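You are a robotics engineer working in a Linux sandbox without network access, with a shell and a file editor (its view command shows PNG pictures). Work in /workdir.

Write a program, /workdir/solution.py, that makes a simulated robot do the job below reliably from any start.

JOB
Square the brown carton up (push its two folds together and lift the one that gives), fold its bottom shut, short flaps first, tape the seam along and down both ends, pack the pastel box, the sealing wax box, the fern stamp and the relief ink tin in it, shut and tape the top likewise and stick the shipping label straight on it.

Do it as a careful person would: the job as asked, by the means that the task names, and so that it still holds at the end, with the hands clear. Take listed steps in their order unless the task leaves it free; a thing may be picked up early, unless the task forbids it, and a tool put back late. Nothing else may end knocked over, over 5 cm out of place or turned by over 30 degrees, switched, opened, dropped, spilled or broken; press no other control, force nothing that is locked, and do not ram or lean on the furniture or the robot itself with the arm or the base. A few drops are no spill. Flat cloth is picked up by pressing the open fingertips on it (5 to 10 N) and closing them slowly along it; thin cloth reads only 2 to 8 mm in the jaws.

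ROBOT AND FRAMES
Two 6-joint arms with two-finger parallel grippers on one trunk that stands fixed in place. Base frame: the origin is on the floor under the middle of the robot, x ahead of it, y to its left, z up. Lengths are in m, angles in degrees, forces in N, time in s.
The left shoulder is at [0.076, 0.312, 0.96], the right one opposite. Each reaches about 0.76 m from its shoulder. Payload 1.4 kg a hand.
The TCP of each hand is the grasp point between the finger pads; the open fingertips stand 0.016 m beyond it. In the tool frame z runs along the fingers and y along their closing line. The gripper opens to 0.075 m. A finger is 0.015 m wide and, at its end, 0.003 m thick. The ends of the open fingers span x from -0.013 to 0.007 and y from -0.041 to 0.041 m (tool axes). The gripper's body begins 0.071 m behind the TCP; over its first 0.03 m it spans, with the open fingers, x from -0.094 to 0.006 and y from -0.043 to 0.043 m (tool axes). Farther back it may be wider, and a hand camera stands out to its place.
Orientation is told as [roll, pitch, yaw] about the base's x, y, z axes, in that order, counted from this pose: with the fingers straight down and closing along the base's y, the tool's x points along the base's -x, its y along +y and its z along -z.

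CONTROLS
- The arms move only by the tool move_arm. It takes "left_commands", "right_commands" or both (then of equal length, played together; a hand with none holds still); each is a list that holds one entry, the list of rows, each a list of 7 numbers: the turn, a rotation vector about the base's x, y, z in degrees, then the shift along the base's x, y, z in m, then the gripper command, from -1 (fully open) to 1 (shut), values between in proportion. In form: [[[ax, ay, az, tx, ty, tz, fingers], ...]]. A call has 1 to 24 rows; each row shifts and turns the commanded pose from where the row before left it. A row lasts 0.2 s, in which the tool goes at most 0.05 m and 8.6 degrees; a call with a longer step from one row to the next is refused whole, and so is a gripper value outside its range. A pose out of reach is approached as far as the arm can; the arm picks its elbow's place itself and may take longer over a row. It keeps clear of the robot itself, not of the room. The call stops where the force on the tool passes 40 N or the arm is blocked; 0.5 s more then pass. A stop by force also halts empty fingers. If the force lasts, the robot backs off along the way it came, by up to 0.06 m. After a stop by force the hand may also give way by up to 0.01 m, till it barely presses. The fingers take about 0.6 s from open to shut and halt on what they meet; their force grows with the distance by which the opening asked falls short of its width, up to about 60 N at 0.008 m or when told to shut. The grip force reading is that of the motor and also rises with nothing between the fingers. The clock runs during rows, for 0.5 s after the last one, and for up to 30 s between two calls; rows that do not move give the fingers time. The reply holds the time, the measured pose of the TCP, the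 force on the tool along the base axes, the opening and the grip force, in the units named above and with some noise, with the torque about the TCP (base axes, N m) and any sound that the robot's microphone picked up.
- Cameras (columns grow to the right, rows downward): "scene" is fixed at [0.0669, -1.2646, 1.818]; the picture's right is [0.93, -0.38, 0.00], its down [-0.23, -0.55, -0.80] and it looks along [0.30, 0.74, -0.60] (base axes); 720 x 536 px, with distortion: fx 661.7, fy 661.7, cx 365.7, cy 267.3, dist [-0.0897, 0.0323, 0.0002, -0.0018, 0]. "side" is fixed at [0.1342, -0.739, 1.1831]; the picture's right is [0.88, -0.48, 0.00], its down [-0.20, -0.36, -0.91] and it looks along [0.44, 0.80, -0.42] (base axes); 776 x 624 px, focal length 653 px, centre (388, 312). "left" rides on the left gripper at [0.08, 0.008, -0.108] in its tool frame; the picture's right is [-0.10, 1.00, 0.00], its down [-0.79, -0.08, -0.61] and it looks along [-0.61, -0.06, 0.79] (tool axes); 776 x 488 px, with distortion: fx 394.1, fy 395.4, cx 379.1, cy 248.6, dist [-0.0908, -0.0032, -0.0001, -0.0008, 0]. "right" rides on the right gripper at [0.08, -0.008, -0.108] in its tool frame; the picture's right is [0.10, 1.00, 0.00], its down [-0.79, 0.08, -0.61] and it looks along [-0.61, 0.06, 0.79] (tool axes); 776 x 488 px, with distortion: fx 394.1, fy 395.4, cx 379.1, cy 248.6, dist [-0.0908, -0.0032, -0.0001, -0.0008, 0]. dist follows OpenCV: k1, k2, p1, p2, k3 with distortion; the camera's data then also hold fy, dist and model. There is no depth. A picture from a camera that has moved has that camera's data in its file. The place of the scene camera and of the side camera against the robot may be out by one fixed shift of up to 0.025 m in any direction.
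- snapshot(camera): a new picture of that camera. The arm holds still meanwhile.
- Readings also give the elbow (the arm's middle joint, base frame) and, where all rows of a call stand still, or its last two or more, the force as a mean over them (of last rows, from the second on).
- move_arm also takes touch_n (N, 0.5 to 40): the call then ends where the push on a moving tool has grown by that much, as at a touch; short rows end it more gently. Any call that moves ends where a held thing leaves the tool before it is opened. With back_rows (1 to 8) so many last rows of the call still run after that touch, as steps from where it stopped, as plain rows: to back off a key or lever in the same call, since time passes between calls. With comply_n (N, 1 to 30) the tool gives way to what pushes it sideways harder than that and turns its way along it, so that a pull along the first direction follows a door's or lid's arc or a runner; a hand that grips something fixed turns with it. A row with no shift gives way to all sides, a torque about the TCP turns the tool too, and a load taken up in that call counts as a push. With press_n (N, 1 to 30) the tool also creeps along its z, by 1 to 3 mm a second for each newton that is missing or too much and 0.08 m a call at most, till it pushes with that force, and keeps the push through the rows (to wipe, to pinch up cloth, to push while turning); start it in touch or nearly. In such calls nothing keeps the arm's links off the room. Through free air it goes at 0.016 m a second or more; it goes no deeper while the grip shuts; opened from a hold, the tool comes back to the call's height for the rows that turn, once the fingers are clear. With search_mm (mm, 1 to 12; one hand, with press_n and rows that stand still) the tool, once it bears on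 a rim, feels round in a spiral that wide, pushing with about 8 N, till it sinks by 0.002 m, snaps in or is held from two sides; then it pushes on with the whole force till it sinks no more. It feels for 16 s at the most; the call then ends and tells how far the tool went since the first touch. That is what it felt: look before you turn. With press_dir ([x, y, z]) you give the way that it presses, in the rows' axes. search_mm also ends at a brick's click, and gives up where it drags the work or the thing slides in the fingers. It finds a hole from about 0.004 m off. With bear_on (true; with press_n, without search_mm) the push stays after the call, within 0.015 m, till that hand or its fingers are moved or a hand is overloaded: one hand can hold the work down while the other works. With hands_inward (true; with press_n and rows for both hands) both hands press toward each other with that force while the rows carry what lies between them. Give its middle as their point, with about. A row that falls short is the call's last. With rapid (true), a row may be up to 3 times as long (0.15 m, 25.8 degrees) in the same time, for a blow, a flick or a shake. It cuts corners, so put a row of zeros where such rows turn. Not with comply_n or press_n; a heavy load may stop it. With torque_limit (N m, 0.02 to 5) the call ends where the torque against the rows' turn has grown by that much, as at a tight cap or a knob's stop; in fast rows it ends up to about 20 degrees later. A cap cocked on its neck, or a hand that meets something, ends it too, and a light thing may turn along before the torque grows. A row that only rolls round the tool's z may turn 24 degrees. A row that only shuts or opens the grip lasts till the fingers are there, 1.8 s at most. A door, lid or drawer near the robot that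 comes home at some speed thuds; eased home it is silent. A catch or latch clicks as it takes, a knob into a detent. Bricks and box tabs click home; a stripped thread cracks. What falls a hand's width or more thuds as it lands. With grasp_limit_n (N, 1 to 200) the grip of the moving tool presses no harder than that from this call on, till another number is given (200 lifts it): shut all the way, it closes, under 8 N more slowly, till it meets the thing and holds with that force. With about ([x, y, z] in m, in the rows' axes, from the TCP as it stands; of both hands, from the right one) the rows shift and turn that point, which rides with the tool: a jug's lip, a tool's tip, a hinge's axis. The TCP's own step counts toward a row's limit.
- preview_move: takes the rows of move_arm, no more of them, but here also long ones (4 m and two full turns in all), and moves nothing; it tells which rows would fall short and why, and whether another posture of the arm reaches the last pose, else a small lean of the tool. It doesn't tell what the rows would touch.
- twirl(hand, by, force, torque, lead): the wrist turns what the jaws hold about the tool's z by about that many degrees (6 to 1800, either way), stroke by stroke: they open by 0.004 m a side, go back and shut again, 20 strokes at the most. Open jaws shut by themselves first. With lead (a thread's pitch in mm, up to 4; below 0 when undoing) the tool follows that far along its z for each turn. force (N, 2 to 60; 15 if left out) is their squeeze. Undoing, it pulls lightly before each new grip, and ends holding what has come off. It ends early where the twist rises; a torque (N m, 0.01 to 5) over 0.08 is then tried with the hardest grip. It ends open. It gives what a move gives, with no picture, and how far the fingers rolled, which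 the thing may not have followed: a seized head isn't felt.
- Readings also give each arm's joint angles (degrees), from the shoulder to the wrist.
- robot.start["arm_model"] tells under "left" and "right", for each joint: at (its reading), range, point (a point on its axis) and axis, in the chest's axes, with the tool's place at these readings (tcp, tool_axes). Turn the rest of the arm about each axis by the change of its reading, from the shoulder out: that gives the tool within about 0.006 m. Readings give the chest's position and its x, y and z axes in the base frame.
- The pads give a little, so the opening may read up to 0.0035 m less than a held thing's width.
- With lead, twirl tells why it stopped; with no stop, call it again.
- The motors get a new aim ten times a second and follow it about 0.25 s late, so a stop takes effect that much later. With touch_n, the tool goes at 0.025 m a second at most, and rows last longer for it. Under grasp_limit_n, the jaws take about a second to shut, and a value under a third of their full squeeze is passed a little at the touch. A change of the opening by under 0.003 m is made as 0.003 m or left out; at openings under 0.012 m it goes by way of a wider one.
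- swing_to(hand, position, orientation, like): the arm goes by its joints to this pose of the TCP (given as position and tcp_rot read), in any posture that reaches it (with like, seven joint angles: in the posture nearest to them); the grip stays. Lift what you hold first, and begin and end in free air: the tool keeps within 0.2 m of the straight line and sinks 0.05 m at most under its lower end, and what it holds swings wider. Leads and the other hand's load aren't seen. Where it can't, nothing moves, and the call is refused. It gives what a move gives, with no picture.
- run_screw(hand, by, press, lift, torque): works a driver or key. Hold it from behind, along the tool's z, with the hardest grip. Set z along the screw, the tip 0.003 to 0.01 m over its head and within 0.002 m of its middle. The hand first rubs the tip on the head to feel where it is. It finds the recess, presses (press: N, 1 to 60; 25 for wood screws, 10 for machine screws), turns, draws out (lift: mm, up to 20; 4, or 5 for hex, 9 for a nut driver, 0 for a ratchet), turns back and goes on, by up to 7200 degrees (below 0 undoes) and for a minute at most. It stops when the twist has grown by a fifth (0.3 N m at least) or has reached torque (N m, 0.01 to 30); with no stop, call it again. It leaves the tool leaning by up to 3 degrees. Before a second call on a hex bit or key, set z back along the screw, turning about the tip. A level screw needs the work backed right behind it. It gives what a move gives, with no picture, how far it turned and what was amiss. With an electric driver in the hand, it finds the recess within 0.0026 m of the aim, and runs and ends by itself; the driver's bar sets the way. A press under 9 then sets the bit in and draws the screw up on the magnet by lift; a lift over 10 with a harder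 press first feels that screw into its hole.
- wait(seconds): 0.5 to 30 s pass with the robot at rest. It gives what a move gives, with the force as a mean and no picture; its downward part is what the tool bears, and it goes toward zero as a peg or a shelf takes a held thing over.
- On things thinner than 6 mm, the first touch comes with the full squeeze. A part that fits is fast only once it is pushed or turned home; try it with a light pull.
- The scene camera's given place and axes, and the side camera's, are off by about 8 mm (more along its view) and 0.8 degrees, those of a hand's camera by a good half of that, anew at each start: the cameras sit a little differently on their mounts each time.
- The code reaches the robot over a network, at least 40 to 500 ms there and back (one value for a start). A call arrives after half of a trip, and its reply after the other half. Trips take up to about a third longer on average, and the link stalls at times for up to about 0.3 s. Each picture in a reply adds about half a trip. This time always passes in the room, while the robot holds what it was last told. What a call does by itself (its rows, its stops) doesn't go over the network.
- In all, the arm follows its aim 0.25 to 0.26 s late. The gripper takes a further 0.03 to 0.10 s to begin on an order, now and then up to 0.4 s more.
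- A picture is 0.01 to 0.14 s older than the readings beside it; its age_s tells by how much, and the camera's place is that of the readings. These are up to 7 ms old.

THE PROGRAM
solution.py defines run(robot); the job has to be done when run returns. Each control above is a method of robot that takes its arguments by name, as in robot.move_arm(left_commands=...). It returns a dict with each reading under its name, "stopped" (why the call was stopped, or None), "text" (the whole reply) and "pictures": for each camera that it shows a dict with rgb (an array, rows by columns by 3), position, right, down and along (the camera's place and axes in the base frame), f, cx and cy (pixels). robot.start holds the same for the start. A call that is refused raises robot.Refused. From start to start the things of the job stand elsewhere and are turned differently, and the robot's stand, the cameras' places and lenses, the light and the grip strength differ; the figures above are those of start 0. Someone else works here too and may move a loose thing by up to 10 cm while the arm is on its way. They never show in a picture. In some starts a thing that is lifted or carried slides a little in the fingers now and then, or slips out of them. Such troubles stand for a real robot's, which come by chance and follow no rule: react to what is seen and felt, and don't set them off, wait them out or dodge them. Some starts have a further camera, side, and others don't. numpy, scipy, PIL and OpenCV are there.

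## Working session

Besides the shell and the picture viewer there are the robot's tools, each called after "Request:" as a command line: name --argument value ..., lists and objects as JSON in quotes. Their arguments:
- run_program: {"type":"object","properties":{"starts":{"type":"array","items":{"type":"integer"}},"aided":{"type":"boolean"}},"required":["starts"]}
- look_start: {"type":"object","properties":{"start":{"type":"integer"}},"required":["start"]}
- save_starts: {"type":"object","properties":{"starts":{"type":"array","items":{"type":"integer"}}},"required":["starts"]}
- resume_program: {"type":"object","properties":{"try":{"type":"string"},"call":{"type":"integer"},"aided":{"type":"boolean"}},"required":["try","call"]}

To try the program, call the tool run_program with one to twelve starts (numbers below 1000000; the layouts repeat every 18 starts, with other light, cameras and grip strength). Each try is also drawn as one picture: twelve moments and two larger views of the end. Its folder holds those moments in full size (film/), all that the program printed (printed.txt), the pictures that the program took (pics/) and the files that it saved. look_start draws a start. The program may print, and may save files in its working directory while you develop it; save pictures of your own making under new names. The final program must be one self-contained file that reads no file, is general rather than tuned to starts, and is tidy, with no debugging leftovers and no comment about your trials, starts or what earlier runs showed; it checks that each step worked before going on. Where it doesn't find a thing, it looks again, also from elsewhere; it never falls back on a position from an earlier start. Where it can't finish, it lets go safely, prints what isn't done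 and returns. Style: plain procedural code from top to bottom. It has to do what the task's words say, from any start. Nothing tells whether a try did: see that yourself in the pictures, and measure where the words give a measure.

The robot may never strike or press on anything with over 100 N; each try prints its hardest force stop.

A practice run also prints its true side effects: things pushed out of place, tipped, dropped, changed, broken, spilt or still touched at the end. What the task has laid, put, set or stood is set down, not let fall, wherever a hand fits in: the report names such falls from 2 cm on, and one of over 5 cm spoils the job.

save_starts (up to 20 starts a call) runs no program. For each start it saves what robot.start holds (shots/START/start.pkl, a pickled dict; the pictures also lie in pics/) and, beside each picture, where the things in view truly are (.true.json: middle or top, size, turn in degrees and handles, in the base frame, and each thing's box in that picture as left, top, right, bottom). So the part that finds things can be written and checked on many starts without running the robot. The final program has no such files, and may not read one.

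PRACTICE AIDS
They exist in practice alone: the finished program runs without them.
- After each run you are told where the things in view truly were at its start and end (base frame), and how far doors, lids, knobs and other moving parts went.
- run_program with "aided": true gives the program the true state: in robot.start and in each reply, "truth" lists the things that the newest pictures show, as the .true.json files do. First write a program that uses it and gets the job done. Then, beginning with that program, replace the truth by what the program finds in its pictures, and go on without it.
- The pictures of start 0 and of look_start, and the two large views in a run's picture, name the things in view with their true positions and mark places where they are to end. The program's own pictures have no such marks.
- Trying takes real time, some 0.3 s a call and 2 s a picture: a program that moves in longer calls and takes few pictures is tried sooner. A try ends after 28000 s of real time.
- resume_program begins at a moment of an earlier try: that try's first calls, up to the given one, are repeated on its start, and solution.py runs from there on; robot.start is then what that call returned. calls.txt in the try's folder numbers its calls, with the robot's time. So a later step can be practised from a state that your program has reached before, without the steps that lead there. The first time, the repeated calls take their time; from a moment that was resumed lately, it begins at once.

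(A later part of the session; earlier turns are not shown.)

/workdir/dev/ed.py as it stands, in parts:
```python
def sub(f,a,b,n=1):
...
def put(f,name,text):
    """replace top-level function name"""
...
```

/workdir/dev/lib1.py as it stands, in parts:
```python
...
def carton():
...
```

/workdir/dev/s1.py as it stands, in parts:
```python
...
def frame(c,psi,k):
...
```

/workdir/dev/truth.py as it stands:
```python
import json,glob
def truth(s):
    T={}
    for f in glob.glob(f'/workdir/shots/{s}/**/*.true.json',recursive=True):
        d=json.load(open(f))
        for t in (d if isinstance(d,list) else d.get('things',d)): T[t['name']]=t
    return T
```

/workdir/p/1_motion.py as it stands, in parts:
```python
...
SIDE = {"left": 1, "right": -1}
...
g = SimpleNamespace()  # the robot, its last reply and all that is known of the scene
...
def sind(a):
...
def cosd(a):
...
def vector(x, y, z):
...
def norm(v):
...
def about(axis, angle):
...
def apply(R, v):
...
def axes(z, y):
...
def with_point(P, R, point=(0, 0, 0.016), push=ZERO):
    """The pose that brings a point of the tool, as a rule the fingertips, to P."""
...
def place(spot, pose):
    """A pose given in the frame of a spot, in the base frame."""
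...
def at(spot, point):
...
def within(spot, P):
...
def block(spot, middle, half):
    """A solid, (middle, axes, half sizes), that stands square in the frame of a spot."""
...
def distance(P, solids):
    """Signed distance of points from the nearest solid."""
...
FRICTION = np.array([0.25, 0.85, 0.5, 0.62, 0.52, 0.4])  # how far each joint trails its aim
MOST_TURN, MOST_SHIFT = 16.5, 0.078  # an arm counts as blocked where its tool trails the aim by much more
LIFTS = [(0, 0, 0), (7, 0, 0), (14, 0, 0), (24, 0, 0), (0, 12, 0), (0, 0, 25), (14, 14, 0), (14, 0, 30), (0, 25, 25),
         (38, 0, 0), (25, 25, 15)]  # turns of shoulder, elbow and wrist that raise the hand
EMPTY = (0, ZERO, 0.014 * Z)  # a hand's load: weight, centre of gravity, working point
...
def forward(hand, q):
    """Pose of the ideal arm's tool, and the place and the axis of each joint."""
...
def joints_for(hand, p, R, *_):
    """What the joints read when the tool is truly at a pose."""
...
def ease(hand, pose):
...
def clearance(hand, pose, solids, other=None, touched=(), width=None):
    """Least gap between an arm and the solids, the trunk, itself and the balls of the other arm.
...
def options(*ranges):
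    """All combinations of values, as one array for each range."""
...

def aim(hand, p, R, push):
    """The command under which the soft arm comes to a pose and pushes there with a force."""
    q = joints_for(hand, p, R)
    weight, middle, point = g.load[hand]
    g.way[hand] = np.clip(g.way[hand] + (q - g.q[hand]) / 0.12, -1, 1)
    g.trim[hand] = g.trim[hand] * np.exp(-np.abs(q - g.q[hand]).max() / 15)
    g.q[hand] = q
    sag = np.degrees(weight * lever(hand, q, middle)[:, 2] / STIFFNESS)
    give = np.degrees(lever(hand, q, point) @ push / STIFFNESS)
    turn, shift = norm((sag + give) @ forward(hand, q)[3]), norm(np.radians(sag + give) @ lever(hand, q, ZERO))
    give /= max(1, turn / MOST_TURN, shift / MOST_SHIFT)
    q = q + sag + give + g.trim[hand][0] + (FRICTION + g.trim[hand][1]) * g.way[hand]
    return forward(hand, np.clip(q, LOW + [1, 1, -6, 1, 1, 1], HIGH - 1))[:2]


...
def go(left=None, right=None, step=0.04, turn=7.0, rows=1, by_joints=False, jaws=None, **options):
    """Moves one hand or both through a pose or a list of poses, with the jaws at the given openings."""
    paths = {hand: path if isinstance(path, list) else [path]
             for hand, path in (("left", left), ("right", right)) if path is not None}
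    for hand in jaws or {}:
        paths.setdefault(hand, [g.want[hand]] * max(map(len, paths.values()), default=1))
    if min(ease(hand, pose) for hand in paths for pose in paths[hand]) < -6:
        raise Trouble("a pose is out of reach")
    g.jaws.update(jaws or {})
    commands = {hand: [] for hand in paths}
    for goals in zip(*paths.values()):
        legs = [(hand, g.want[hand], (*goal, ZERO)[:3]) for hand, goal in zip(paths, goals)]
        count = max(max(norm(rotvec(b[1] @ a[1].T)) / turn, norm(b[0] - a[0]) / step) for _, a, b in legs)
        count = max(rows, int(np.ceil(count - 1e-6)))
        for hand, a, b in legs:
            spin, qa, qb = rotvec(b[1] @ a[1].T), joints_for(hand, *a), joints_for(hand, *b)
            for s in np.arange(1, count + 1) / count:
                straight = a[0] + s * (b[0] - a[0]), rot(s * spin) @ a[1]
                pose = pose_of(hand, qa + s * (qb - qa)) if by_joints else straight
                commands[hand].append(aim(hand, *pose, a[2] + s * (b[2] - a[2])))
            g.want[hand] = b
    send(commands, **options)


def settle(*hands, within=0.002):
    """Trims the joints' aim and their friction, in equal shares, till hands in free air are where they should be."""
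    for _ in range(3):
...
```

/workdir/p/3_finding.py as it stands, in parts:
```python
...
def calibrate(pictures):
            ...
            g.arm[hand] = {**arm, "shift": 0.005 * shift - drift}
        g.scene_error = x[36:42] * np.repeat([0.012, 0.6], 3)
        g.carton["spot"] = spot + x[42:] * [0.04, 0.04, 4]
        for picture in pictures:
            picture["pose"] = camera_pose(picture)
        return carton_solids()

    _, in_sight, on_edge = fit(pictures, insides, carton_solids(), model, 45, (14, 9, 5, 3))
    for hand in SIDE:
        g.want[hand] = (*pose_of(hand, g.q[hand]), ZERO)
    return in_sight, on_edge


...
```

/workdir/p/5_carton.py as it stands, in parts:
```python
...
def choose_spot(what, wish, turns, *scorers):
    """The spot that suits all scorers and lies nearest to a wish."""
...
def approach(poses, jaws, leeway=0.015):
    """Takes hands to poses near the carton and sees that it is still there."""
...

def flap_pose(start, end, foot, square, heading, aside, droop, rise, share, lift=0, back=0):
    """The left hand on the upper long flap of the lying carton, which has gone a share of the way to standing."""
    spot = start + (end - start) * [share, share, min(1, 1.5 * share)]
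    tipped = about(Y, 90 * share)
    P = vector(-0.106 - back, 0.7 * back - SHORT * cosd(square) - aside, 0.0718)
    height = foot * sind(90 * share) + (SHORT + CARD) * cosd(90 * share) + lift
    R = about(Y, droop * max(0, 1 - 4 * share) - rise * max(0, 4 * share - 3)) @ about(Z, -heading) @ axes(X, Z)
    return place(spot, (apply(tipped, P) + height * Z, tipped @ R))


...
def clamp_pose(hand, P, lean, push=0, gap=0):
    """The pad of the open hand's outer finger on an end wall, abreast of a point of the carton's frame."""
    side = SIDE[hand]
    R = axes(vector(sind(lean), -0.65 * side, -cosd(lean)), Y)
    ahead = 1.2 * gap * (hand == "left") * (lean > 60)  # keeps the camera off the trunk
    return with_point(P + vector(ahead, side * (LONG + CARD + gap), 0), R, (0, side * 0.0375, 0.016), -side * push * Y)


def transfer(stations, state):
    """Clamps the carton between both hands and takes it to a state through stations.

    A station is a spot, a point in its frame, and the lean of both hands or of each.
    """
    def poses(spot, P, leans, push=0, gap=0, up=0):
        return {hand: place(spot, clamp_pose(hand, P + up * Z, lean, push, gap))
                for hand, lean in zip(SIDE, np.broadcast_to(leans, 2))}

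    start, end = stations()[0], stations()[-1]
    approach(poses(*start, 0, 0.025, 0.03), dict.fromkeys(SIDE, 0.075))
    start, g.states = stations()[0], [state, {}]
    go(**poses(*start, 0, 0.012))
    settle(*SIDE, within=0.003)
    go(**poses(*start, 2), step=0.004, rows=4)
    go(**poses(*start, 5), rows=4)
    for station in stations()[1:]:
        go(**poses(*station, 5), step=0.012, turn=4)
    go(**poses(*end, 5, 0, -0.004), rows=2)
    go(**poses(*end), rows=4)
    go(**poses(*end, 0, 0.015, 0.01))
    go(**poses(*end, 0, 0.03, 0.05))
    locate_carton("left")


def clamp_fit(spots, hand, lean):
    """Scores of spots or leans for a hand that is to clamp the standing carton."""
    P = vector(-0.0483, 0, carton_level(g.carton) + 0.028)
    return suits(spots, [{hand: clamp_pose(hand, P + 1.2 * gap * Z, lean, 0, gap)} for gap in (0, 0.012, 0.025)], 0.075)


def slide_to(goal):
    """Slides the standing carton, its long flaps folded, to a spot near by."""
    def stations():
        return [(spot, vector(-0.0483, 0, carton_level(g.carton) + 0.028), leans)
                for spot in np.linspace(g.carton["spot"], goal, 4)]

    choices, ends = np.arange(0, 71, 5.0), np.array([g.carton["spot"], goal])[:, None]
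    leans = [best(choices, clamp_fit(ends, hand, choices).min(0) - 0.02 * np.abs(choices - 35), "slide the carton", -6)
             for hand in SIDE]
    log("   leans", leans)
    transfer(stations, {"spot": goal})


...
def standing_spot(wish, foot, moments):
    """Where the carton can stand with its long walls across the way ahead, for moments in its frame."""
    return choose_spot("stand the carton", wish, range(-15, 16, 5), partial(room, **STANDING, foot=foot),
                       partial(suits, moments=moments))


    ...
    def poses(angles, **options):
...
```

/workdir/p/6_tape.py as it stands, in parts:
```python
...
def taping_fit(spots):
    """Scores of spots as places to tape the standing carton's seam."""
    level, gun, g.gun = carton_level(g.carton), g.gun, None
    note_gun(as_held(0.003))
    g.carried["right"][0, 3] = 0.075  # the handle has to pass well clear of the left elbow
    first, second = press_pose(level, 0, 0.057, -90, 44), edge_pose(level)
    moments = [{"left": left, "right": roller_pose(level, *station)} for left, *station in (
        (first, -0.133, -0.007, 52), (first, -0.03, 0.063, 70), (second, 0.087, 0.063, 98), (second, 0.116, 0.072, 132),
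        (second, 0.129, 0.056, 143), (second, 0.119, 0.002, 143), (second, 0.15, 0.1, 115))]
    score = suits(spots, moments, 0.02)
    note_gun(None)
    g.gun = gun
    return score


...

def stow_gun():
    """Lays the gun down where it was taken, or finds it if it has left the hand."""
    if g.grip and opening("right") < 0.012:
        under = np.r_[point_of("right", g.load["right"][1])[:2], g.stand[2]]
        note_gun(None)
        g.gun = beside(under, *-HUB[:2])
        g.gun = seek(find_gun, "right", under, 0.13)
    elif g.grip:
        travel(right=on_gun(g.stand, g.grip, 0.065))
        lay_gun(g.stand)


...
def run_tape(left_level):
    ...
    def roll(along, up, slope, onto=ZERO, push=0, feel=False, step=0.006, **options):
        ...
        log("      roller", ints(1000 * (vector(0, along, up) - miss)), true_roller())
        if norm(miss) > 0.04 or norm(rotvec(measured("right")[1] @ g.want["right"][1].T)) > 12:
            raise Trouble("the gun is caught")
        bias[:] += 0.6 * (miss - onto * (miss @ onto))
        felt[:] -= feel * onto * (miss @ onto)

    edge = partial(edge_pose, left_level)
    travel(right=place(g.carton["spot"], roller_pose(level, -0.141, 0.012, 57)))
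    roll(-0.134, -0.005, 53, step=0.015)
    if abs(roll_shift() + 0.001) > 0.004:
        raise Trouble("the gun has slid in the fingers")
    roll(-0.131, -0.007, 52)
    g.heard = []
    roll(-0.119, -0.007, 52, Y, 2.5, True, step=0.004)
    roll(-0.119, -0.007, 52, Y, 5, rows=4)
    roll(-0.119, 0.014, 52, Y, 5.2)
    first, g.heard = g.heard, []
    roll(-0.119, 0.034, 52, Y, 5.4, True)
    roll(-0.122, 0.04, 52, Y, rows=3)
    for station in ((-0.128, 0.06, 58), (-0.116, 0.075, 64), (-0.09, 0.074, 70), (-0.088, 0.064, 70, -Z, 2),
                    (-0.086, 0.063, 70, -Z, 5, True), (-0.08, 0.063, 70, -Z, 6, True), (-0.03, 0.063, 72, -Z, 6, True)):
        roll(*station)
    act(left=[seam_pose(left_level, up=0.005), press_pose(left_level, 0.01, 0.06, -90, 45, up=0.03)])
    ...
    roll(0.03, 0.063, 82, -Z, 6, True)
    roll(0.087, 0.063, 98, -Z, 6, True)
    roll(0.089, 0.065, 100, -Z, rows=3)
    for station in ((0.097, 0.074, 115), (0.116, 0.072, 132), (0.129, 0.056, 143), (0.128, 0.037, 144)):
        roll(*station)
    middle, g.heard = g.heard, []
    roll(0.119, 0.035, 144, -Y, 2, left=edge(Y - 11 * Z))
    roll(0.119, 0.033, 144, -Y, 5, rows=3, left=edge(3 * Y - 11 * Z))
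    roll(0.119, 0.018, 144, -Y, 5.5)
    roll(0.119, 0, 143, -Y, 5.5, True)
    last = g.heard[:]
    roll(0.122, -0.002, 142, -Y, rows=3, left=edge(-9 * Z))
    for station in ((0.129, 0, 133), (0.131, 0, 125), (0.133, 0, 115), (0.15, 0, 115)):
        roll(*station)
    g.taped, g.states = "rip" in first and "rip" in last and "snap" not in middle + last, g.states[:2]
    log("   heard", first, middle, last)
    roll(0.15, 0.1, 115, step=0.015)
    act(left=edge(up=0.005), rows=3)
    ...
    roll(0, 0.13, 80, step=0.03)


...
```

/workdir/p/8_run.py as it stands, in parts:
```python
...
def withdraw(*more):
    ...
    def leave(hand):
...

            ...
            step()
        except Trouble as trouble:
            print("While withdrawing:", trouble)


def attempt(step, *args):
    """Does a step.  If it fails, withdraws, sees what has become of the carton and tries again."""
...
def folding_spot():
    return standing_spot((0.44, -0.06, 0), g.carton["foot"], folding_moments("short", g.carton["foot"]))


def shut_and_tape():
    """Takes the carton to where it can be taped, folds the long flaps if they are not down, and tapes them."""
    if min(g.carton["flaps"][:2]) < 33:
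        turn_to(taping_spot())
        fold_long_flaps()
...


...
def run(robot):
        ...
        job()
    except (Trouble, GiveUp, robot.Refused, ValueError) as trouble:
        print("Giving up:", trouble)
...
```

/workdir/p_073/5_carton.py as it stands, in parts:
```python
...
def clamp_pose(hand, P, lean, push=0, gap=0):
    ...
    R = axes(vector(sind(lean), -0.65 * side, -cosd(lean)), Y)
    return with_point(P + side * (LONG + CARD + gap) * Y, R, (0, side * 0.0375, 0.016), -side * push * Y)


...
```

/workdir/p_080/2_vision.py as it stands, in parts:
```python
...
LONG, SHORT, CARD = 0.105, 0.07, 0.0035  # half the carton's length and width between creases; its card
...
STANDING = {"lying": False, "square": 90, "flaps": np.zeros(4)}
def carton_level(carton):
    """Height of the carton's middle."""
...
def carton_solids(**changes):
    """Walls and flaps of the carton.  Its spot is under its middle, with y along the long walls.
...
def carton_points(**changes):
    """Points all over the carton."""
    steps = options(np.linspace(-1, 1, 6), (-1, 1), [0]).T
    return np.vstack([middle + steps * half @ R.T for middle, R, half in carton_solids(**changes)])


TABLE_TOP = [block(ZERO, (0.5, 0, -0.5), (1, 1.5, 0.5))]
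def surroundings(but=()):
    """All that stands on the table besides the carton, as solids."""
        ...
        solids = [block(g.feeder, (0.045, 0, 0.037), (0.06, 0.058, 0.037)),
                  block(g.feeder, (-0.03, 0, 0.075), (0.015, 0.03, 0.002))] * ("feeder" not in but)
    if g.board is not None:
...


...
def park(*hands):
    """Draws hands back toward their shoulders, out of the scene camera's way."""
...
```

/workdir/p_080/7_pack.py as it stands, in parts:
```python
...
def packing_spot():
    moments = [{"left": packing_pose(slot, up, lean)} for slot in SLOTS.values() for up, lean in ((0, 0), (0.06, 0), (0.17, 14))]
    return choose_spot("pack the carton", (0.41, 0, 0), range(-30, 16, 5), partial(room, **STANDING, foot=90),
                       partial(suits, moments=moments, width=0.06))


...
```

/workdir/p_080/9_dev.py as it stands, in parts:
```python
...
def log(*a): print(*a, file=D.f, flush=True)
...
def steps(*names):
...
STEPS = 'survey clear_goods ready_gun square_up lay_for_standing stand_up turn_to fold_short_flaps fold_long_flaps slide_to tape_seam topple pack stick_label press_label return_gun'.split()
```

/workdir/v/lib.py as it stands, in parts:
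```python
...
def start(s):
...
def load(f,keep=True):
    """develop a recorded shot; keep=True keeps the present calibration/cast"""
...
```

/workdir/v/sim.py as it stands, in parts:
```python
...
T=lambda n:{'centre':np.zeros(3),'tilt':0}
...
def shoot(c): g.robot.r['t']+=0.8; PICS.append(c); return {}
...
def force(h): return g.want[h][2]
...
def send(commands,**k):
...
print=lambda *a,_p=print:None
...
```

```bash
cd /workdir; cp -r p p_081; cat > /tmp/e1.py <<'E'
exec(open('/workdir/dev/ed.py').read())
sub(5,'''    ahead = 1.2 * gap * (hand == "left") * (lean > 60)  # keeps the camera off the trunk
    return with_point(P + vector(ahead, side * (LONG + CARD + gap), 0), R,''','''    return with_point(P + side * (LONG + CARD + gap) * Y, R,''')
E
python3 /tmp/e1.py; grep -n "side \* (LONG + CARD + gap)" p/5_carton.py; cat > /tmp/q2.py <<'E'
exec(open('/workdir/v/lib.py').read())
import re
start(0)
D=SimpleNamespace(); log=print
for run in sorted(glob.glob('/workdir/runs/08[01]_*')):
  L=open(run+'/log.txt').read()
  for n in re.findall(r'== (\d+) topple',L)[:1]:
    t,pos,step,st,seen_,first=pickle.load(open(f'{run}/mark{int(n):02d}.pkl','rb')); g.__dict__.update(st)
    ch=np.arange(0,71,10.)
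    print(run[-11:],g.carton['spot'],'board',g.board,'feeder',g.feeder,'gun',g.gun)
    reach=lambda spots: np.minimum(*(clamp_fit(spots, hand, 70) for hand in SIDE))
    try: goal=choose_spot("topple the carton", np.r_[g.carton["spot"][:2], 25], range(0, 41, 5), room, reach)
    except Trouble as e: print(e); continue
    for h in SIDE: print('  ',h,clamp_fit(g.carton['spot'],h,ch).round(0),clamp_fit(goal,h,ch).round(0))
E
python3 /tmp/q2.py
```

```text
228:    return with_point(P + side * (LONG + CARD + gap) * Y, R, (0, side * 0.0375, 0.016), -side * push * Y)
080_start37 [ 0.427 -0.118 53.127] board [ 0.68 -0.58  0.  ] feeder [  0.572   0.153 -25.5  ] gun [ 0.377 -0.623 28.9  ]
   spot topple the carton [ 0.46 -0.12 20.  ] 5.0
   left [  9.  10.  10.   6.  -4. -12. -18. -16.] [10. 10. 10. 10. 10.  9.  5.  7.]
   right [-36. -34. -31. -18.  -9.  -4.  -3.  -9.] [-12.   4.  10.  10.  10.  10.  10.  10.]
080_start39 [ 0.421 -0.094 53.159] board [ 0.764 -0.728  0.   ] feeder [  0.7   0.  -14.5] gun [ 0.294 -0.727 11.833]
   spot topple the carton [ 0.46 -0.1  20.  ] 4.982985516916466
   left [ 10.  10.  10.   4.  -7. -15. -21. -19.] [10. 10. 10. 10. 10.  9.  5.  7.]
   right [-32. -30. -21.  -7.   1.   6.   8.   4.] [-5. 10. 10. 10. 10. 10. 10. 10.]
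080_start40 [ 0.437 -0.134 47.96 ] board [ 0.613 -0.627  1.   ] feeder [ 0.543  0.072 15.   ] gun [ 0.319 -0.646 19.188]
   spot topple the carton [ 0.46 -0.14 20.  ] 5.0
   left [ 10.  10.  10.   8.  -2. -10. -15. -13.] [10. 10. 10. 10. 10.  9.  5.  7.]
   right [-37. -34. -32. -18.  -7.  -1.   2.  -2.] [-21.  -2.  10.  10.  10.  10.  10.  10.]
081_start56 [ 0.455 -0.121 48.445] board [ 0.776 -0.684  0.   ] feeder [ 0.667  0.032 -4.   ] gun [ 0.337 -0.701 18.878]
   spot topple the carton [ 0.47 -0.12 25.  ] 5.0
   left [10. 10. 10. 10.  6. -2. -5. -4.] [10. 10. 10. 10. 10. 10.  7.  9.]
   right [-34. -31. -28. -21.  -6.   2.   6.   5.] [-28.  -6.  10.  10.  10.  10.  10.  10.]
081_start58 [ 0.433 -0.184 45.746] board [ 0.603 -0.627  1.   ] feeder [ 0.539  0.069 15.5  ] gun [ 0.285 -0.646 19.69 ]
   spot topple the carton [ 0.46 -0.18 20.  ] 5.0
   left [  9.  10.  10.   6.  -4. -12. -17. -16.] [10. 10. 10. 10. 10.  9.  5.  7.]
   right [-38. -35. -33. -21. -13.  -8.  -9. -15.] [-31.  -7.   7.  10.  10.  10.  10.  10.]
081_start63 [ 0.446 -0.141 46.902] board [ 0.636 -0.632  0.   ] feeder [ 0.555  0.069 -6.   ] gun [ 0.324 -0.658 24.546]
   spot topple the carton [ 0.46 -0.14 20.  ] 5.0
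   left [ 10.  10.  10.  10.   2.  -6. -10.  -9.] [10. 10. 10. 10. 10.  9.  5.  7.]
   right [-34. -31. -29. -12.  -3.   2.   4.  -0.] [-12.   4.  10.  10.  10.  10.  10.  10.]
081_start68 [ 0.46  -0.142 47.219] board [ 0.72  -0.536  0.   ] feeder [0.635 0.177 3.   ] gun [ 0.432 -0.593 34.66 ]
   spot topple the carton [ 0.47 -0.14 25.  ] 5.0
   left [10. 10. 10. 10.  8. -0. -3. -2.] [10. 10. 10. 10. 10. 10.  7.  9.]
   right [-31. -28. -25.  -7.   2.   7.   9.   4.] [-13.   3.  10.  10.  10.  10.  10.  10.]
081_start69 [ 0.445 -0.141 46.921] board [ 0.601 -0.638 -1.   ] feeder [ 0.524  0.105 -7.   ] gun [ 0.277 -0.661 20.009]
   spot topple the carton [ 0.46 -0.14 20.  ] 5.0
   left [ 10.  10.  10.  10.   1.  -6. -11.  -9.] [10. 10. 10. 10. 10.  9.  5.  7.]
   right [-34. -31. -28. -12.  -3.   3.   5.   1.] [-12.   4.  10.  10.  10.  10.  10.  10.]
```

```bash
cd /workdir; cat > /tmp/q2.py <<'E'
exec(open('/workdir/v/lib.py').read())
start(0)
D=SimpleNamespace(); log=print
t,pos,step,st,seen_,first=pickle.load(open(f'/workdir/runs/081_start58/mark12.pkl','rb')); g.__dict__.update(st)
P = vector(-0.0483, 0, carton_level(g.carton) + 0.028)
for inward in (0.65,0.45,0.3):
  for lean in (20,35,50,60,70):
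    for gap in (0,0.025):
        side=-1; R = axes(vector(sind(lean), -inward * side, -cosd(lean)), Y)
        pose=place(g.carton['spot'],with_point(P+1.2*gap*Z + side * (LONG + CARD + gap) * Y, R, (0, side * 0.0375, 0.016)))
        inner=within(g.carton['spot'],pose[0]+pose[1]@[0,0.0375,0.016])
        print(inward,lean,gap,joints_for('right',*pose).round(0),ease('right',pose).round(0),clearance('right',pose,surroundings(),None,TABLE_TOP,0.075).round(3),inner, clearance('right',pose,[],None,carton_solids(),0.075).round(3))
E
python3 /tmp/q2.py
```

```text
0.65 20 0 [ -6.  56.  45. 100.  56. -65.] -12.0 0.133 [-0.062 -0.046  0.188] 0.061
0.65 20 0.025 [ -8.  69.  14. 119.  57. -67.] -31.0 0.108 [-0.062 -0.071  0.218] 0.097
0.65 35 0 [-11.  46.  65.  88.  46. -75.] 0.0 0.143 [-0.072 -0.046  0.183] 0.056
0.65 35 0.025 [-13.  54.  44. 102.  46. -77.] -14.0 0.152 [-0.072 -0.071  0.213] 0.095
0.65 50 0 [-16.  43.  76.  82.  35. -88.] 6.0 0.11 [-0.08  -0.046  0.176] 0.053
0.65 50 0.025 [-17.  48.  61.  94.  35. -90.] -6.0 0.125 [-0.08  -0.071  0.206] 0.089
0.65 60 0 [-19.  43.  81.  82.  27. -99.] 6.0 0.09 [-0.084 -0.046  0.17 ] 0.052
0.65 60 0.025 [ -20.   48.   66.   95.   28. -102.] -7.0 0.101 [-0.084 -0.071  0.2  ] 0.086
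0.65 70 0 [ -21.   47.   82.   88.   20. -115.] -0.0 0.075 [-0.087 -0.046  0.164] 0.053
0.65 70 0.025 [ -22.   51.   68.  101.   21. -118.] -13.0 0.08 [-0.087 -0.071  0.194] 0.082
0.45 20 0 [ -4.  44.  64.  83.  60. -58.] 5.0 0.157 [-0.059 -0.04   0.179] 0.057
0.45 20 0.025 [ -6.  51.  44.  97.  60. -60.] -9.0 0.136 [-0.059 -0.065  0.209] 0.094
0.45 35 0 [ -9.  36.  81.  70.  49. -65.] 18.0 0.156 [-0.066 -0.04   0.175] 0.052
0.45 35 0.025 [-11.  40.  66.  81.  49. -68.] 7.0 0.172 [-0.066 -0.065  0.205] 0.09
0.45 50 0 [-15.  32.  93.  60.  36. -73.] 28.0 0.122 [-0.072 -0.04   0.17 ] 0.049
0.45 50 0.025 [-16.  35.  80.  71.  36. -76.] 17.0 0.135 [-0.072 -0.065  0.2  ] 0.084
0.45 60 0 [-18.  31.  99.  55.  27. -80.] 25.0 0.103 [-0.075 -0.04   0.165] 0.048
0.45 60 0.025 [-19.  34.  86.  67.  27. -83.] 21.0 0.111 [-0.075 -0.065  0.195] 0.081
0.45 70 0 [-21.  33. 102.  53.  18. -88.] 16.0 0.089 [-0.077 -0.04   0.16 ] 0.049
0.45 70 0.025 [-22.  36.  90.  67.  19. -93.] 17.0 0.091 [-0.077 -0.065  0.19 ] 0.077
0.3 20 0 [ -3.  36.  76.  71.  64. -52.] 17.0 0.172 [-0.056 -0.037  0.17 ] 0.055
0.3 20 0.025 [ -5.  41.  61.  82.  64. -55.] 6.0 0.156 [-0.056 -0.062  0.2  ] 0.091
0.3 35 0 [ -8.  28.  92.  56.  52. -58.] 32.0 0.166 [-0.061 -0.037  0.168] 0.05
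0.3 35 0.025 [-10.  32.  79.  67.  52. -60.] 21.0 0.175 [-0.061 -0.062  0.198] 0.086
0.3 50 0 [-13.  24. 105.  42.  39. -62.] 37.0 0.133 [-0.065 -0.037  0.164] 0.046
0.3 50 0.025 [-15.  26.  93.  53.  39. -65.] 34.0 0.143 [-0.065 -0.062  0.194] 0.08
0.3 60 0 [-16.  23. 112.  33.  30. -64.] 28.0 0.115 [-0.067 -0.037  0.161] 0.046
0.3 60 0.025 [-18.  25. 101.  45.  30. -68.] 28.0 0.12 [-0.067 -0.062  0.191] 0.076
0.3 70 0 [-19.  24. 118.  21.  21. -64.] 19.0 0.101 [-0.069 -0.037  0.157] 0.047
0.3 70 0.025 [-21.  25. 108.  35.  20. -69.] 18.0 0.101 [-0.069 -0.062  0.187] 0.072
```

```bash
cd /workdir; cat x/lab.py x/all.py; cat dev/mk; python3 - <<'E'
import json,glob
t=json.load(open(glob.glob('/workdir/shots/0/pics/*scene*.true.json')[0]))
for x in (t if isinstance(t,list) else t.get('things',t)):
    if 'label' in x['name']: print(x)
E
grep -l "label" runs/0[0-6]*/solution.py | tail -8; ls dev | head -80
```

```text
steps(*STEPS)
TOP = TUBE + BODY
def job():
    D.step = D.skip - 1
    attempt(shut_and_tape)
    attempt(stick_label)
    attempt(press_label)
    attempt(return_gun)
    park("left", "right")
steps(*STEPS)
#!/bin/bash
# dev/mk [extra file]: dev build; dev/mk final: final build
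cd /workdir
if [ "$1" = final ]; then cat p/[1-8]_*.py > solution.py; else cat p/[1-8]_*.py p/9_dev.py ${1:+x/$1.py} > solution.py; fi
python3 -m py_compile solution.py
{'name': 'shipping label', 'centre': [0.703, 0.185, 0.795], 'size': [0.06, 0.09, 0.0], 'yaw': -78.0, 'tilt': 0, 'foot_top_z': [0.794, 0.796], 'box': [363, 206, 400, 226]}
runs/066_start27/solution.py
runs/066_start31/solution.py
runs/067_start12/solution.py
runs/067_start17/solution.py
runs/067_start2/solution.py
runs/067_start8/solution.py
runs/068_start0/solution.py
runs/069_start0/solution.py
b
cam.py
crop
e1.py
e10.py
e11.py
e12.py
e13.py
e14.py
e15.py
e16.py
e17.py
e18.py
e19.py
e2.py
e20.py
e21.py
e22.py
e23.py
e24.py
e25.py
e26.py
e27.py
e28.py
e29.py
e3.py
e30.py
e31.py
e32.py
e33.py
e34.py
e35.py
e36.py
e37.py
e38.py
e39.py
e4.py
e40.py
e41.py
e42.py
e5.py
e6.py
e7.py
e8.py
e9.py
ed.py
fric.py
geo.py
go
hull.py
ikv.py
lg
lg2
lib0.py
lib1.py
m1.py
m2.py
m3.py
m4.py
m5.py
m6.py
m7.py
m8.py
m9.py
mk
mock.py
pics
r
s1.py
sheet.py
tail
truecam.py
truth.py
```

View /workdir/start0/pics/000_side.png

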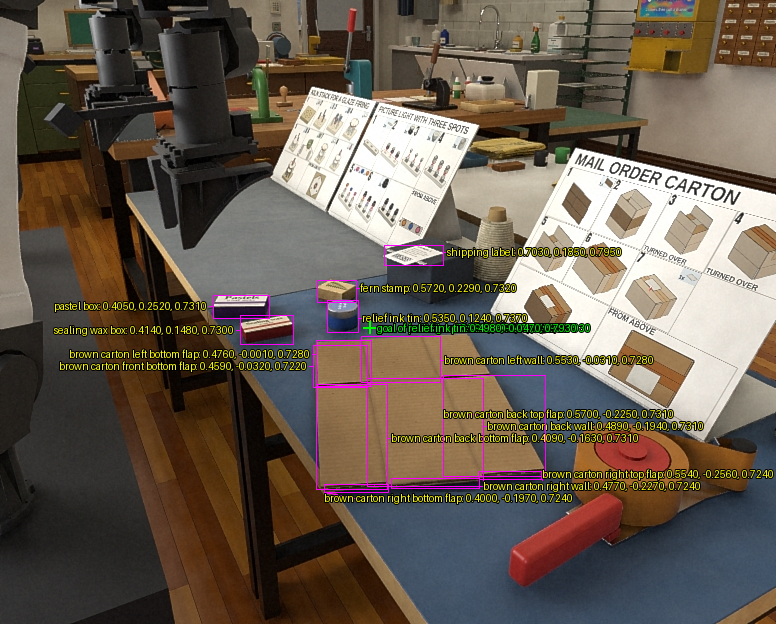

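```bash
cd /workdir; cat > /tmp/e2.py <<'E'
exec(open('/workdir/dev/ed.py').read())
# relaxed last row
sub(1,'''def aim(hand, p, R, push):
    """The command under which the soft arm comes to a pose and pushes there with a force."""''','''def aim(hand, p, R, push, friction=1):
    """The command under which the soft arm comes to a pose and pushes there with a force."""''')
sub(1,'''(FRICTION + g.trim[hand][1]) * g.way[hand]
    return forward''','''friction * (FRICTION + g.trim[hand][1]) * g.way[hand]
    return forward''')
sub(1,'''            g.want[hand] = b
    send(commands, **options)''','''            g.want[hand] = b
    hanging = [hand for hand in paths if not g.want[hand][2].any()
               and norm(commands[hand][-1][0] - forward(hand, g.q[hand])[0]) > MOST_SAG]
    for hand in paths if hanging else ():
        commands[hand].append(aim(hand, *g.want[hand], hand not in hanging))
    send(commands, **options)''')
sub(1,'''trails the aim by much more
''','''trails the aim by much more
MOST_SAG = 0.04  # likewise in free air, so the lead that overcomes friction is taken back at the end of a move
''')
# tape heights
sub(6,'roll(-0.134, -0.005, 53, step=0.015)','roll(-0.134, -0.001, 53, step=0.015)')
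sub(6,'roll(-0.131, -0.007, 52)','roll(-0.131, -0.003, 52)')
sub(6,'roll(-0.119, -0.007, 52, Y, 2.5','roll(-0.119, -0.003, 52, Y, 2.5')
sub(6,'roll(-0.119, -0.007, 52, Y, 5,','roll(-0.119, -0.003, 52, Y, 5,')
sub(6,'(first, -0.133, -0.007, 52)','(first, -0.133, -0.003, 52)')
sub(6,'(second, 0.119, 0.002, 143)','(second, 0.119, 0.006, 143)')
sub(6,'''    roll(0.119, 0.018, 144, -Y, 5.5)
    roll(0.119, 0, 143, -Y, 5.5, True)
    last = g.heard[:]
    roll(0.122, -0.002, 142, -Y, rows=3, left=edge(-9 * Z))
    for station in ((0.129, 0, 133), (0.131, 0, 125), (0.133, 0, 115), (0.15, 0, 115)):
        roll(*station)
    g.taped, g.states = "rip" in first and "rip" in last and "snap" not in middle + last, g.states[:2]
''','''    roll(0.119, 0.022, 144, -Y, 5.5)
    parted = "snap" in middle + g.heard
    roll(0.119, 0.006, 143, -Y, 5.5, True)
    last = g.heard[:]
    roll(0.122, 0.005, 142, -Y, rows=3, left=edge(-9 * Z))
    for station in ((0.129, 0.006, 133), (0.131, 0.006, 125), (0.133, 0.006, 115), (0.15, 0.006, 115)):
        roll(*station)
    g.taped, g.states = "rip" in first and "rip" in last and not parted, g.states[:2]
''')
# label overhang, sweep of standing up
sub(2,'block(g.feeder, (-0.03, 0, 0.075), (0.015, 0.03, 0.002))','block(g.feeder, (-0.03, 0, 0.056), (0.015, 0.03, 0.021))')
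sub(2,'steps = options(np.linspace(-1, 1, 6), (-1, 1), [0]).T','steps = options(np.linspace(-1, 1, 6), (-1, 0, 1), [0]).T')
put(5,'flap_pose','''def tipping(start, end, foot, share, lift=0):
    """The lying carton a share of its way to standing: its spot, its tilt, and its middle above the spot."""
    height = foot * sind(90 * share) + (SHORT + CARD) * cosd(90 * share) + lift
    return start + (end - start) * [share, share, min(1, 1.5 * share)], about(Y, 90 * share), height * Z


def tipping_room(goals):
    """Scores of spots by how clear of other things the lying carton stays while it is stood there."""
    start, foot, gaps = g.carton["spot"], carton_level({**g.carton, **STANDING}), []
    P = within(start, carton_points()) - carton_level(g.carton) * Z
    for share in (0.33, 0.5, 0.66, 0.8):
        spots, tipped, middle = tipping(start, goals[:, None], foot, share)
        gaps.append(distance(at(spots, P @ tipped.T + middle), surroundings()).min(1))
    return 400 * (np.min(gaps, 0) - 0.006)


def flap_pose(start, end, foot, square, heading, aside, droop, rise, share, lift=0, back=0):
    """The left hand on the upper long flap of the lying carton, which has gone a share of the way to standing."""
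    spot, tipped, middle = tipping(start, end, foot, share, lift)
    P = vector(-0.106 - back, 0.7 * back - SHORT * cosd(square) - aside, 0.0718)
    R = about(Y, droop * max(0, 1 - 4 * share) - rise * max(0, 4 * share - 3)) @ about(Z, -heading) @ axes(X, Z)
    return place(spot, (apply(tipped, P) + middle, tipped @ R))
''')
sub(5,'''    return choose_spot("stand the carton", wish, range(-15, 16, 5), partial(room, **STANDING, foot=foot),
                       partial(suits, moments=moments))''','''    return choose_spot("stand the carton", wish, range(-30 * packing, 16, 5) if packing else range(-15, 16, 5))''') if 0 else None
put(5,'standing_spot','''def standing_spot(wish, turns, foot, moments, width=0.03):
    """Where the carton can be stood, for moments in its frame."""
    return choose_spot("stand the carton", wish, turns, partial(room, **STANDING, foot=foot),
                       partial(suits, moments=moments, width=width), *[tipping_room] * g.carton["lying"])
''')
sub(7,'''    return choose_spot("pack the carton", (0.41, 0, 0), range(-30, 16, 5), partial(room, **STANDING, foot=90),
                       partial(suits, moments=moments, width=0.06))''','''    return standing_spot((0.41, 0, 0), range(-30, 16, 5), 90, moments, 0.06)''')
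sub(8,'standing_spot((0.44, -0.06, 0), g.carton["foot"],','standing_spot((0.44, -0.06, 0), range(-15, 16, 5), g.carton["foot"],')
# transfer
sub(5,'''    approach(poses(*start, 0, 0.025, 0.03), dict.fromkeys(SIDE, 0.075))''','''    approach(poses(*start, 0, 0.022, 0.015), dict.fromkeys(SIDE, 0.075))''')
sub(5,'''    go(**poses(*end, 0, 0.015, 0.01))
    go(**poses(*end, 0, 0.03, 0.05))
''','''    for hand in SIDE:
        path = [poses(*end, 0, gap, up)[hand] for gap, up in ((0.013, 0.005), (0.022, 0.025), (0.03, 0.05))]
        go(**{hand: path[:1] + [pose for pose in path[1:] if ease(hand, pose) > -3]})
''')
sub(5,'''[{hand: clamp_pose(hand, P + 1.2 * gap * Z, lean, 0, gap)} for gap in (0, 0.012, 0.025)]''','''[{hand: clamp_pose(hand, P + up * Z, lean, 0, gap)} for gap, up in ((0, 0), (0.022, 0.015))]''')
sub(5,'"slide the carton", -6)','"slide the carton", -8)')
sub(8,'''    if min(g.carton["flaps"][:2]) < 33:
        turn_to''','''    stow_gun()
    if min(g.carton["flaps"][:2]) < 33:
        turn_to''')
sub(8,'except (Trouble, GiveUp, robot.Refused, ValueError) as trouble:','except Exception as trouble:')
sub(8,'''        except Trouble as trouble:
            print("While withdrawing:"''','''        except (Trouble, g.robot.Refused) as trouble:
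            print("While withdrawing:"''')
E
python3 /tmp/e2.py; sed -i 's/^\( *\)job()/\1g.to_do=["squaring the carton up", "shutting and taping its bottom", *("packing the " + name for name in SLOTS), "shutting and taping its top", "sticking the label on"]; job()/' v/sim.py; cat v/sim.py; python3 - <<'E'
import cv2,glob
ims=[]
for s in (4,9,12):
    f=glob.glob(f'/workdir/shots/{s}/pics/*side.png')
    print(f)
im=cv2.imread('/workdir/shots/0/pics/000_side.png'); c=im[140:440,480:776]; cv2.imwrite('/workdir/view/board.jpg',cv2.resize(c,None,fx=3,fy=3,interpolation=cv2.INTER_CUBIC))
E
```

```text
# dry run of the whole job with an ideal arm: v/sim.py layouts
exec(open('/workdir/v/lay.py').read()); import traceback
VERB=os.environ.get('V'); ints=lambda v:','.join(str(int(round(x))) for x in v); true_roller=lambda:''
T=lambda n:{'centre':np.zeros(3),'tilt':0}
def log(*a):
    if a and isinstance(a[0],str) and a[0]=='RETRY': OUT.append(' '.join(f'{f.name}:{f.lineno}' for f in traceback.extract_tb(a[2].__traceback__)[1:]))
    if a and isinstance(a[0],str) and a[0].startswith('   label score'): OUT.append('label '+ints(a[1]))
    if a and isinstance(a[0],str) and (a[0].startswith('RETRY') or a[0].startswith('   spot')): OUT.append(' '.join(ints(x*[1000,1000,1]) if isinstance(x,np.ndarray) else f'{x:.0f}' if isinstance(x,float) else str(x).strip() for x in a))
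class Mock:
    class Refused(Exception): pass
    def __init__(o,st): o.start=st; o.r=dict(st); o.r['text']=''; o.r['stopped']=None; o.n=0
    def move_arm(o,**k):
        for h in SIDE:
            if h+'_commands' in k:
                p,R=forward(h,g.q[h])[:2]; o.r[h+'_position']=p; o.r[h+'_tcp_rot']=Rotation.from_matrix(R@DOWN).as_euler('xyz',degrees=True); n=len(k[h+'_commands'][0]); o.r[h+'_grip_width']=g.jaws[h] or 0.03*(k.get('grasp_limit_n')==18 or o.r[h+'_grip_width']==0.03 or (h=='right' and bool(g.grip)))
        o.r['t']+=0.2*n+1; o.n+=1; return dict(o.r)
    def wait(o,seconds): o.r['t']+=seconds; return dict(o.r)
def shoot(c): g.robot.r['t']+=0.8; PICS.append(c); return {}
def survey(): g.eye=np.array(g.robot.start['pictures']['scene']['position']); park('left','right')
_rt=run_tape
def run_tape(l): _rt(l); g.taped=True
_mg=move_gun
def move_gun(goal):
    if VERB: OUT.append(f'move_gun {g.gun} {goal} reach {gun_reach(g.gun, TAPING_GRIP)}')
    _mg(goal)
def holds(*a): pass
def fit_carton(pictures,reach,state): return 1,{**g.carton,**state}
def fit_gun(p,spot): return spot
def find_gun(p,spot,half): return beside(spot,*-HUB[:2])
def find_top(name,p,spot,half,base=0): return spot.copy()
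def label_turn(): shoot('right'); return 0
def roll_shift(): shoot("right"); return 0
def force(h): return g.want[h][2]
W={}
def worst(k,v,lim):
    if v<lim and v<W.get(k,(9e9,))[0]: W[k]=(v,next(f'{f.name}:{f.lineno}' for f in traceback.extract_stack()[::-1] if '/p/' in f.filename and '1_motion' not in f.filename and f.name not in('act','approach','roll','look')))
_send=send
def send(commands,**k):
    cur=dict(g.command)
    for poses in zip(*commands.values()):
        cur.update(zip(commands,poses)); B={h:balls(h,cur[h]) for h in SIDE}
        n={h:29 for h in SIDE}; worst('arms',1000*apart(*[(B[h][0][:29],B[h][1][:29]) for h in SIDE]),ARMS)
        for h in commands:
            worst('ease'+h[0],slack(inverse(h,*cur[h])+[0,0,4,0,0,0]),0.5); P,r=B[h]
            worst('trunk'+h[0],1000*(distance(P,TRUNK)-r-np.clip(0.06-1.5*r,-0.005,0.013))[5:].min(),0)
            worst('things'+h[0],1000*(distance(P,surroundings(BUT))-r).min(),0)
    _send(commands,**k)
ARMS=15
_route=route
def route(*a):
    r=_route(*a); worst('lack'+a[0][0],-1000*r[0],-12); return r
depth=[0]; BUT=[]
def step(name):
    f=globals()[name]
    def w(*a,**k):
        if depth[0]: return f(*a,**k)
        depth[0]+=1; W.clear(); t=g.robot.r['t']; BUT[:]={'clear_goods':list(GOODS),'pack':list(GOODS),'ready_gun':['gun'],'return_gun':['gun'],'tape_seam':['gun'],'stow_gun':['gun'],'stick_label':['feeder']}.get(name,[])
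        try: return f(*a,**k)
        finally:
            depth[0]-=1
            if W or VERB: OUT.append(f'{name}[{g.robot.r["t"]-t:.0f}s] '+' '.join(f'{k}{v:.0f}@{w}' for k,(v,w) in W.items()))
    w.__name__=name; globals()[name]=w
for n in 'clear_goods ready_gun square_up lay_for_standing stand_up turn_to fold_short_flaps fold_long_flaps slide_to tape_seam stow_gun topple pack return_gun stick_label press_label'.split(): step(n)
print=lambda *a,_p=print:None
for s in map(int,sys.argv[1:]):
    OUT=[]; PICS=[]; layout(s); g.robot=Mock(g.robot.start); g.reply=dict(g.robot.r); t=time.time()
    try: (eval(os.environ['PRE']) if 'PRE' in os.environ else job()); OUT.append('DONE')
    except (Trouble,GiveUp) as e: OUT.append('GAVE UP '+str(e))
    except Exception: OUT.append(traceback.format_exc(limit=-3))
    if not VERB: OUT=[o for o in OUT if not(o.startswith('spot') and float(o.split()[-1])>=3)]
    sys.stdout.write(f'--- {s} t={g.robot.r["t"]:.0f} calls={g.robot.n} pics={len(PICS)} cpu={time.time()-t:.0f}\n'+''.join('  '+o+'\n' for o in OUT))
['/workdir/shots/4/pics/000_side.png']
['/workdir/shots/9/pics/000_side.png']
['/workdir/shots/12/pics/000_side.png']
```

View /workdir/view/board.jpg

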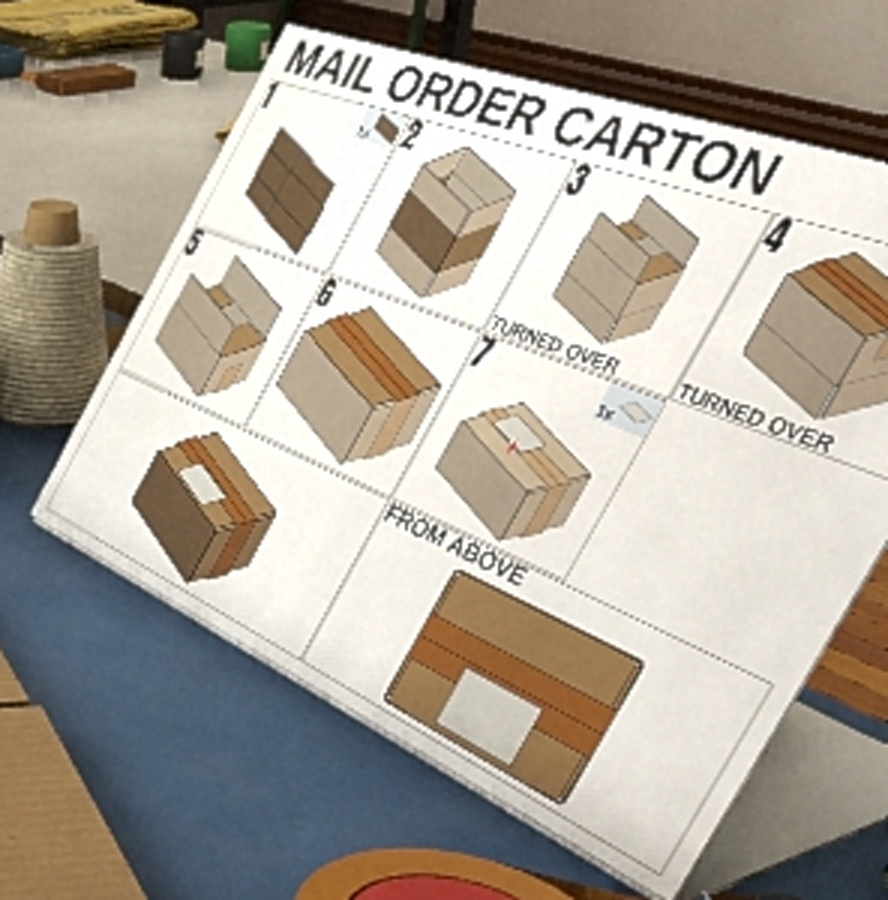

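```bash
cd /workdir; cat > x/lab2.py <<'E'
steps(*STEPS)
TOP = 0.0105
def label_spot(): return np.r_[min(g.carton['spot'][0], 0.45), max(g.carton['spot'][1]+0.04, -0.14), -42.]
_go2 = go
def go(*a, **k):
    _go2(*a, **k)
    import sys
    if sys._getframe(1).f_code.co_name in ('take_label', 'lower_label', 'release_label', 'stick_label'):
        t = T('shipping label'); log('   L', sys._getframe(1).f_lineno, t and (t['centre'], t['yaw'], t['tilt'], t['foot_top_z']), T('label feeder') and T('label feeder')['centre']); shoot('left')
def job():
    attempt(survey)
    attempt(stick_label)
    attempt(press_label)
    park("left", "right")
E
dev/go 25 lab2; sed -i 's/^    try: (eval/    g.to_do=["squaring the carton up", "shutting and taping its bottom", *("packing the " + name for name in SLOTS), "shutting and taping its top", "sticking the label on"]\n    try: (eval/' v/sim.py; (python3 v/sim.py 15 4 > /tmp/sim_a.txt 2>&1 &)
```

```text
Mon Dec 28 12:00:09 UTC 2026
```

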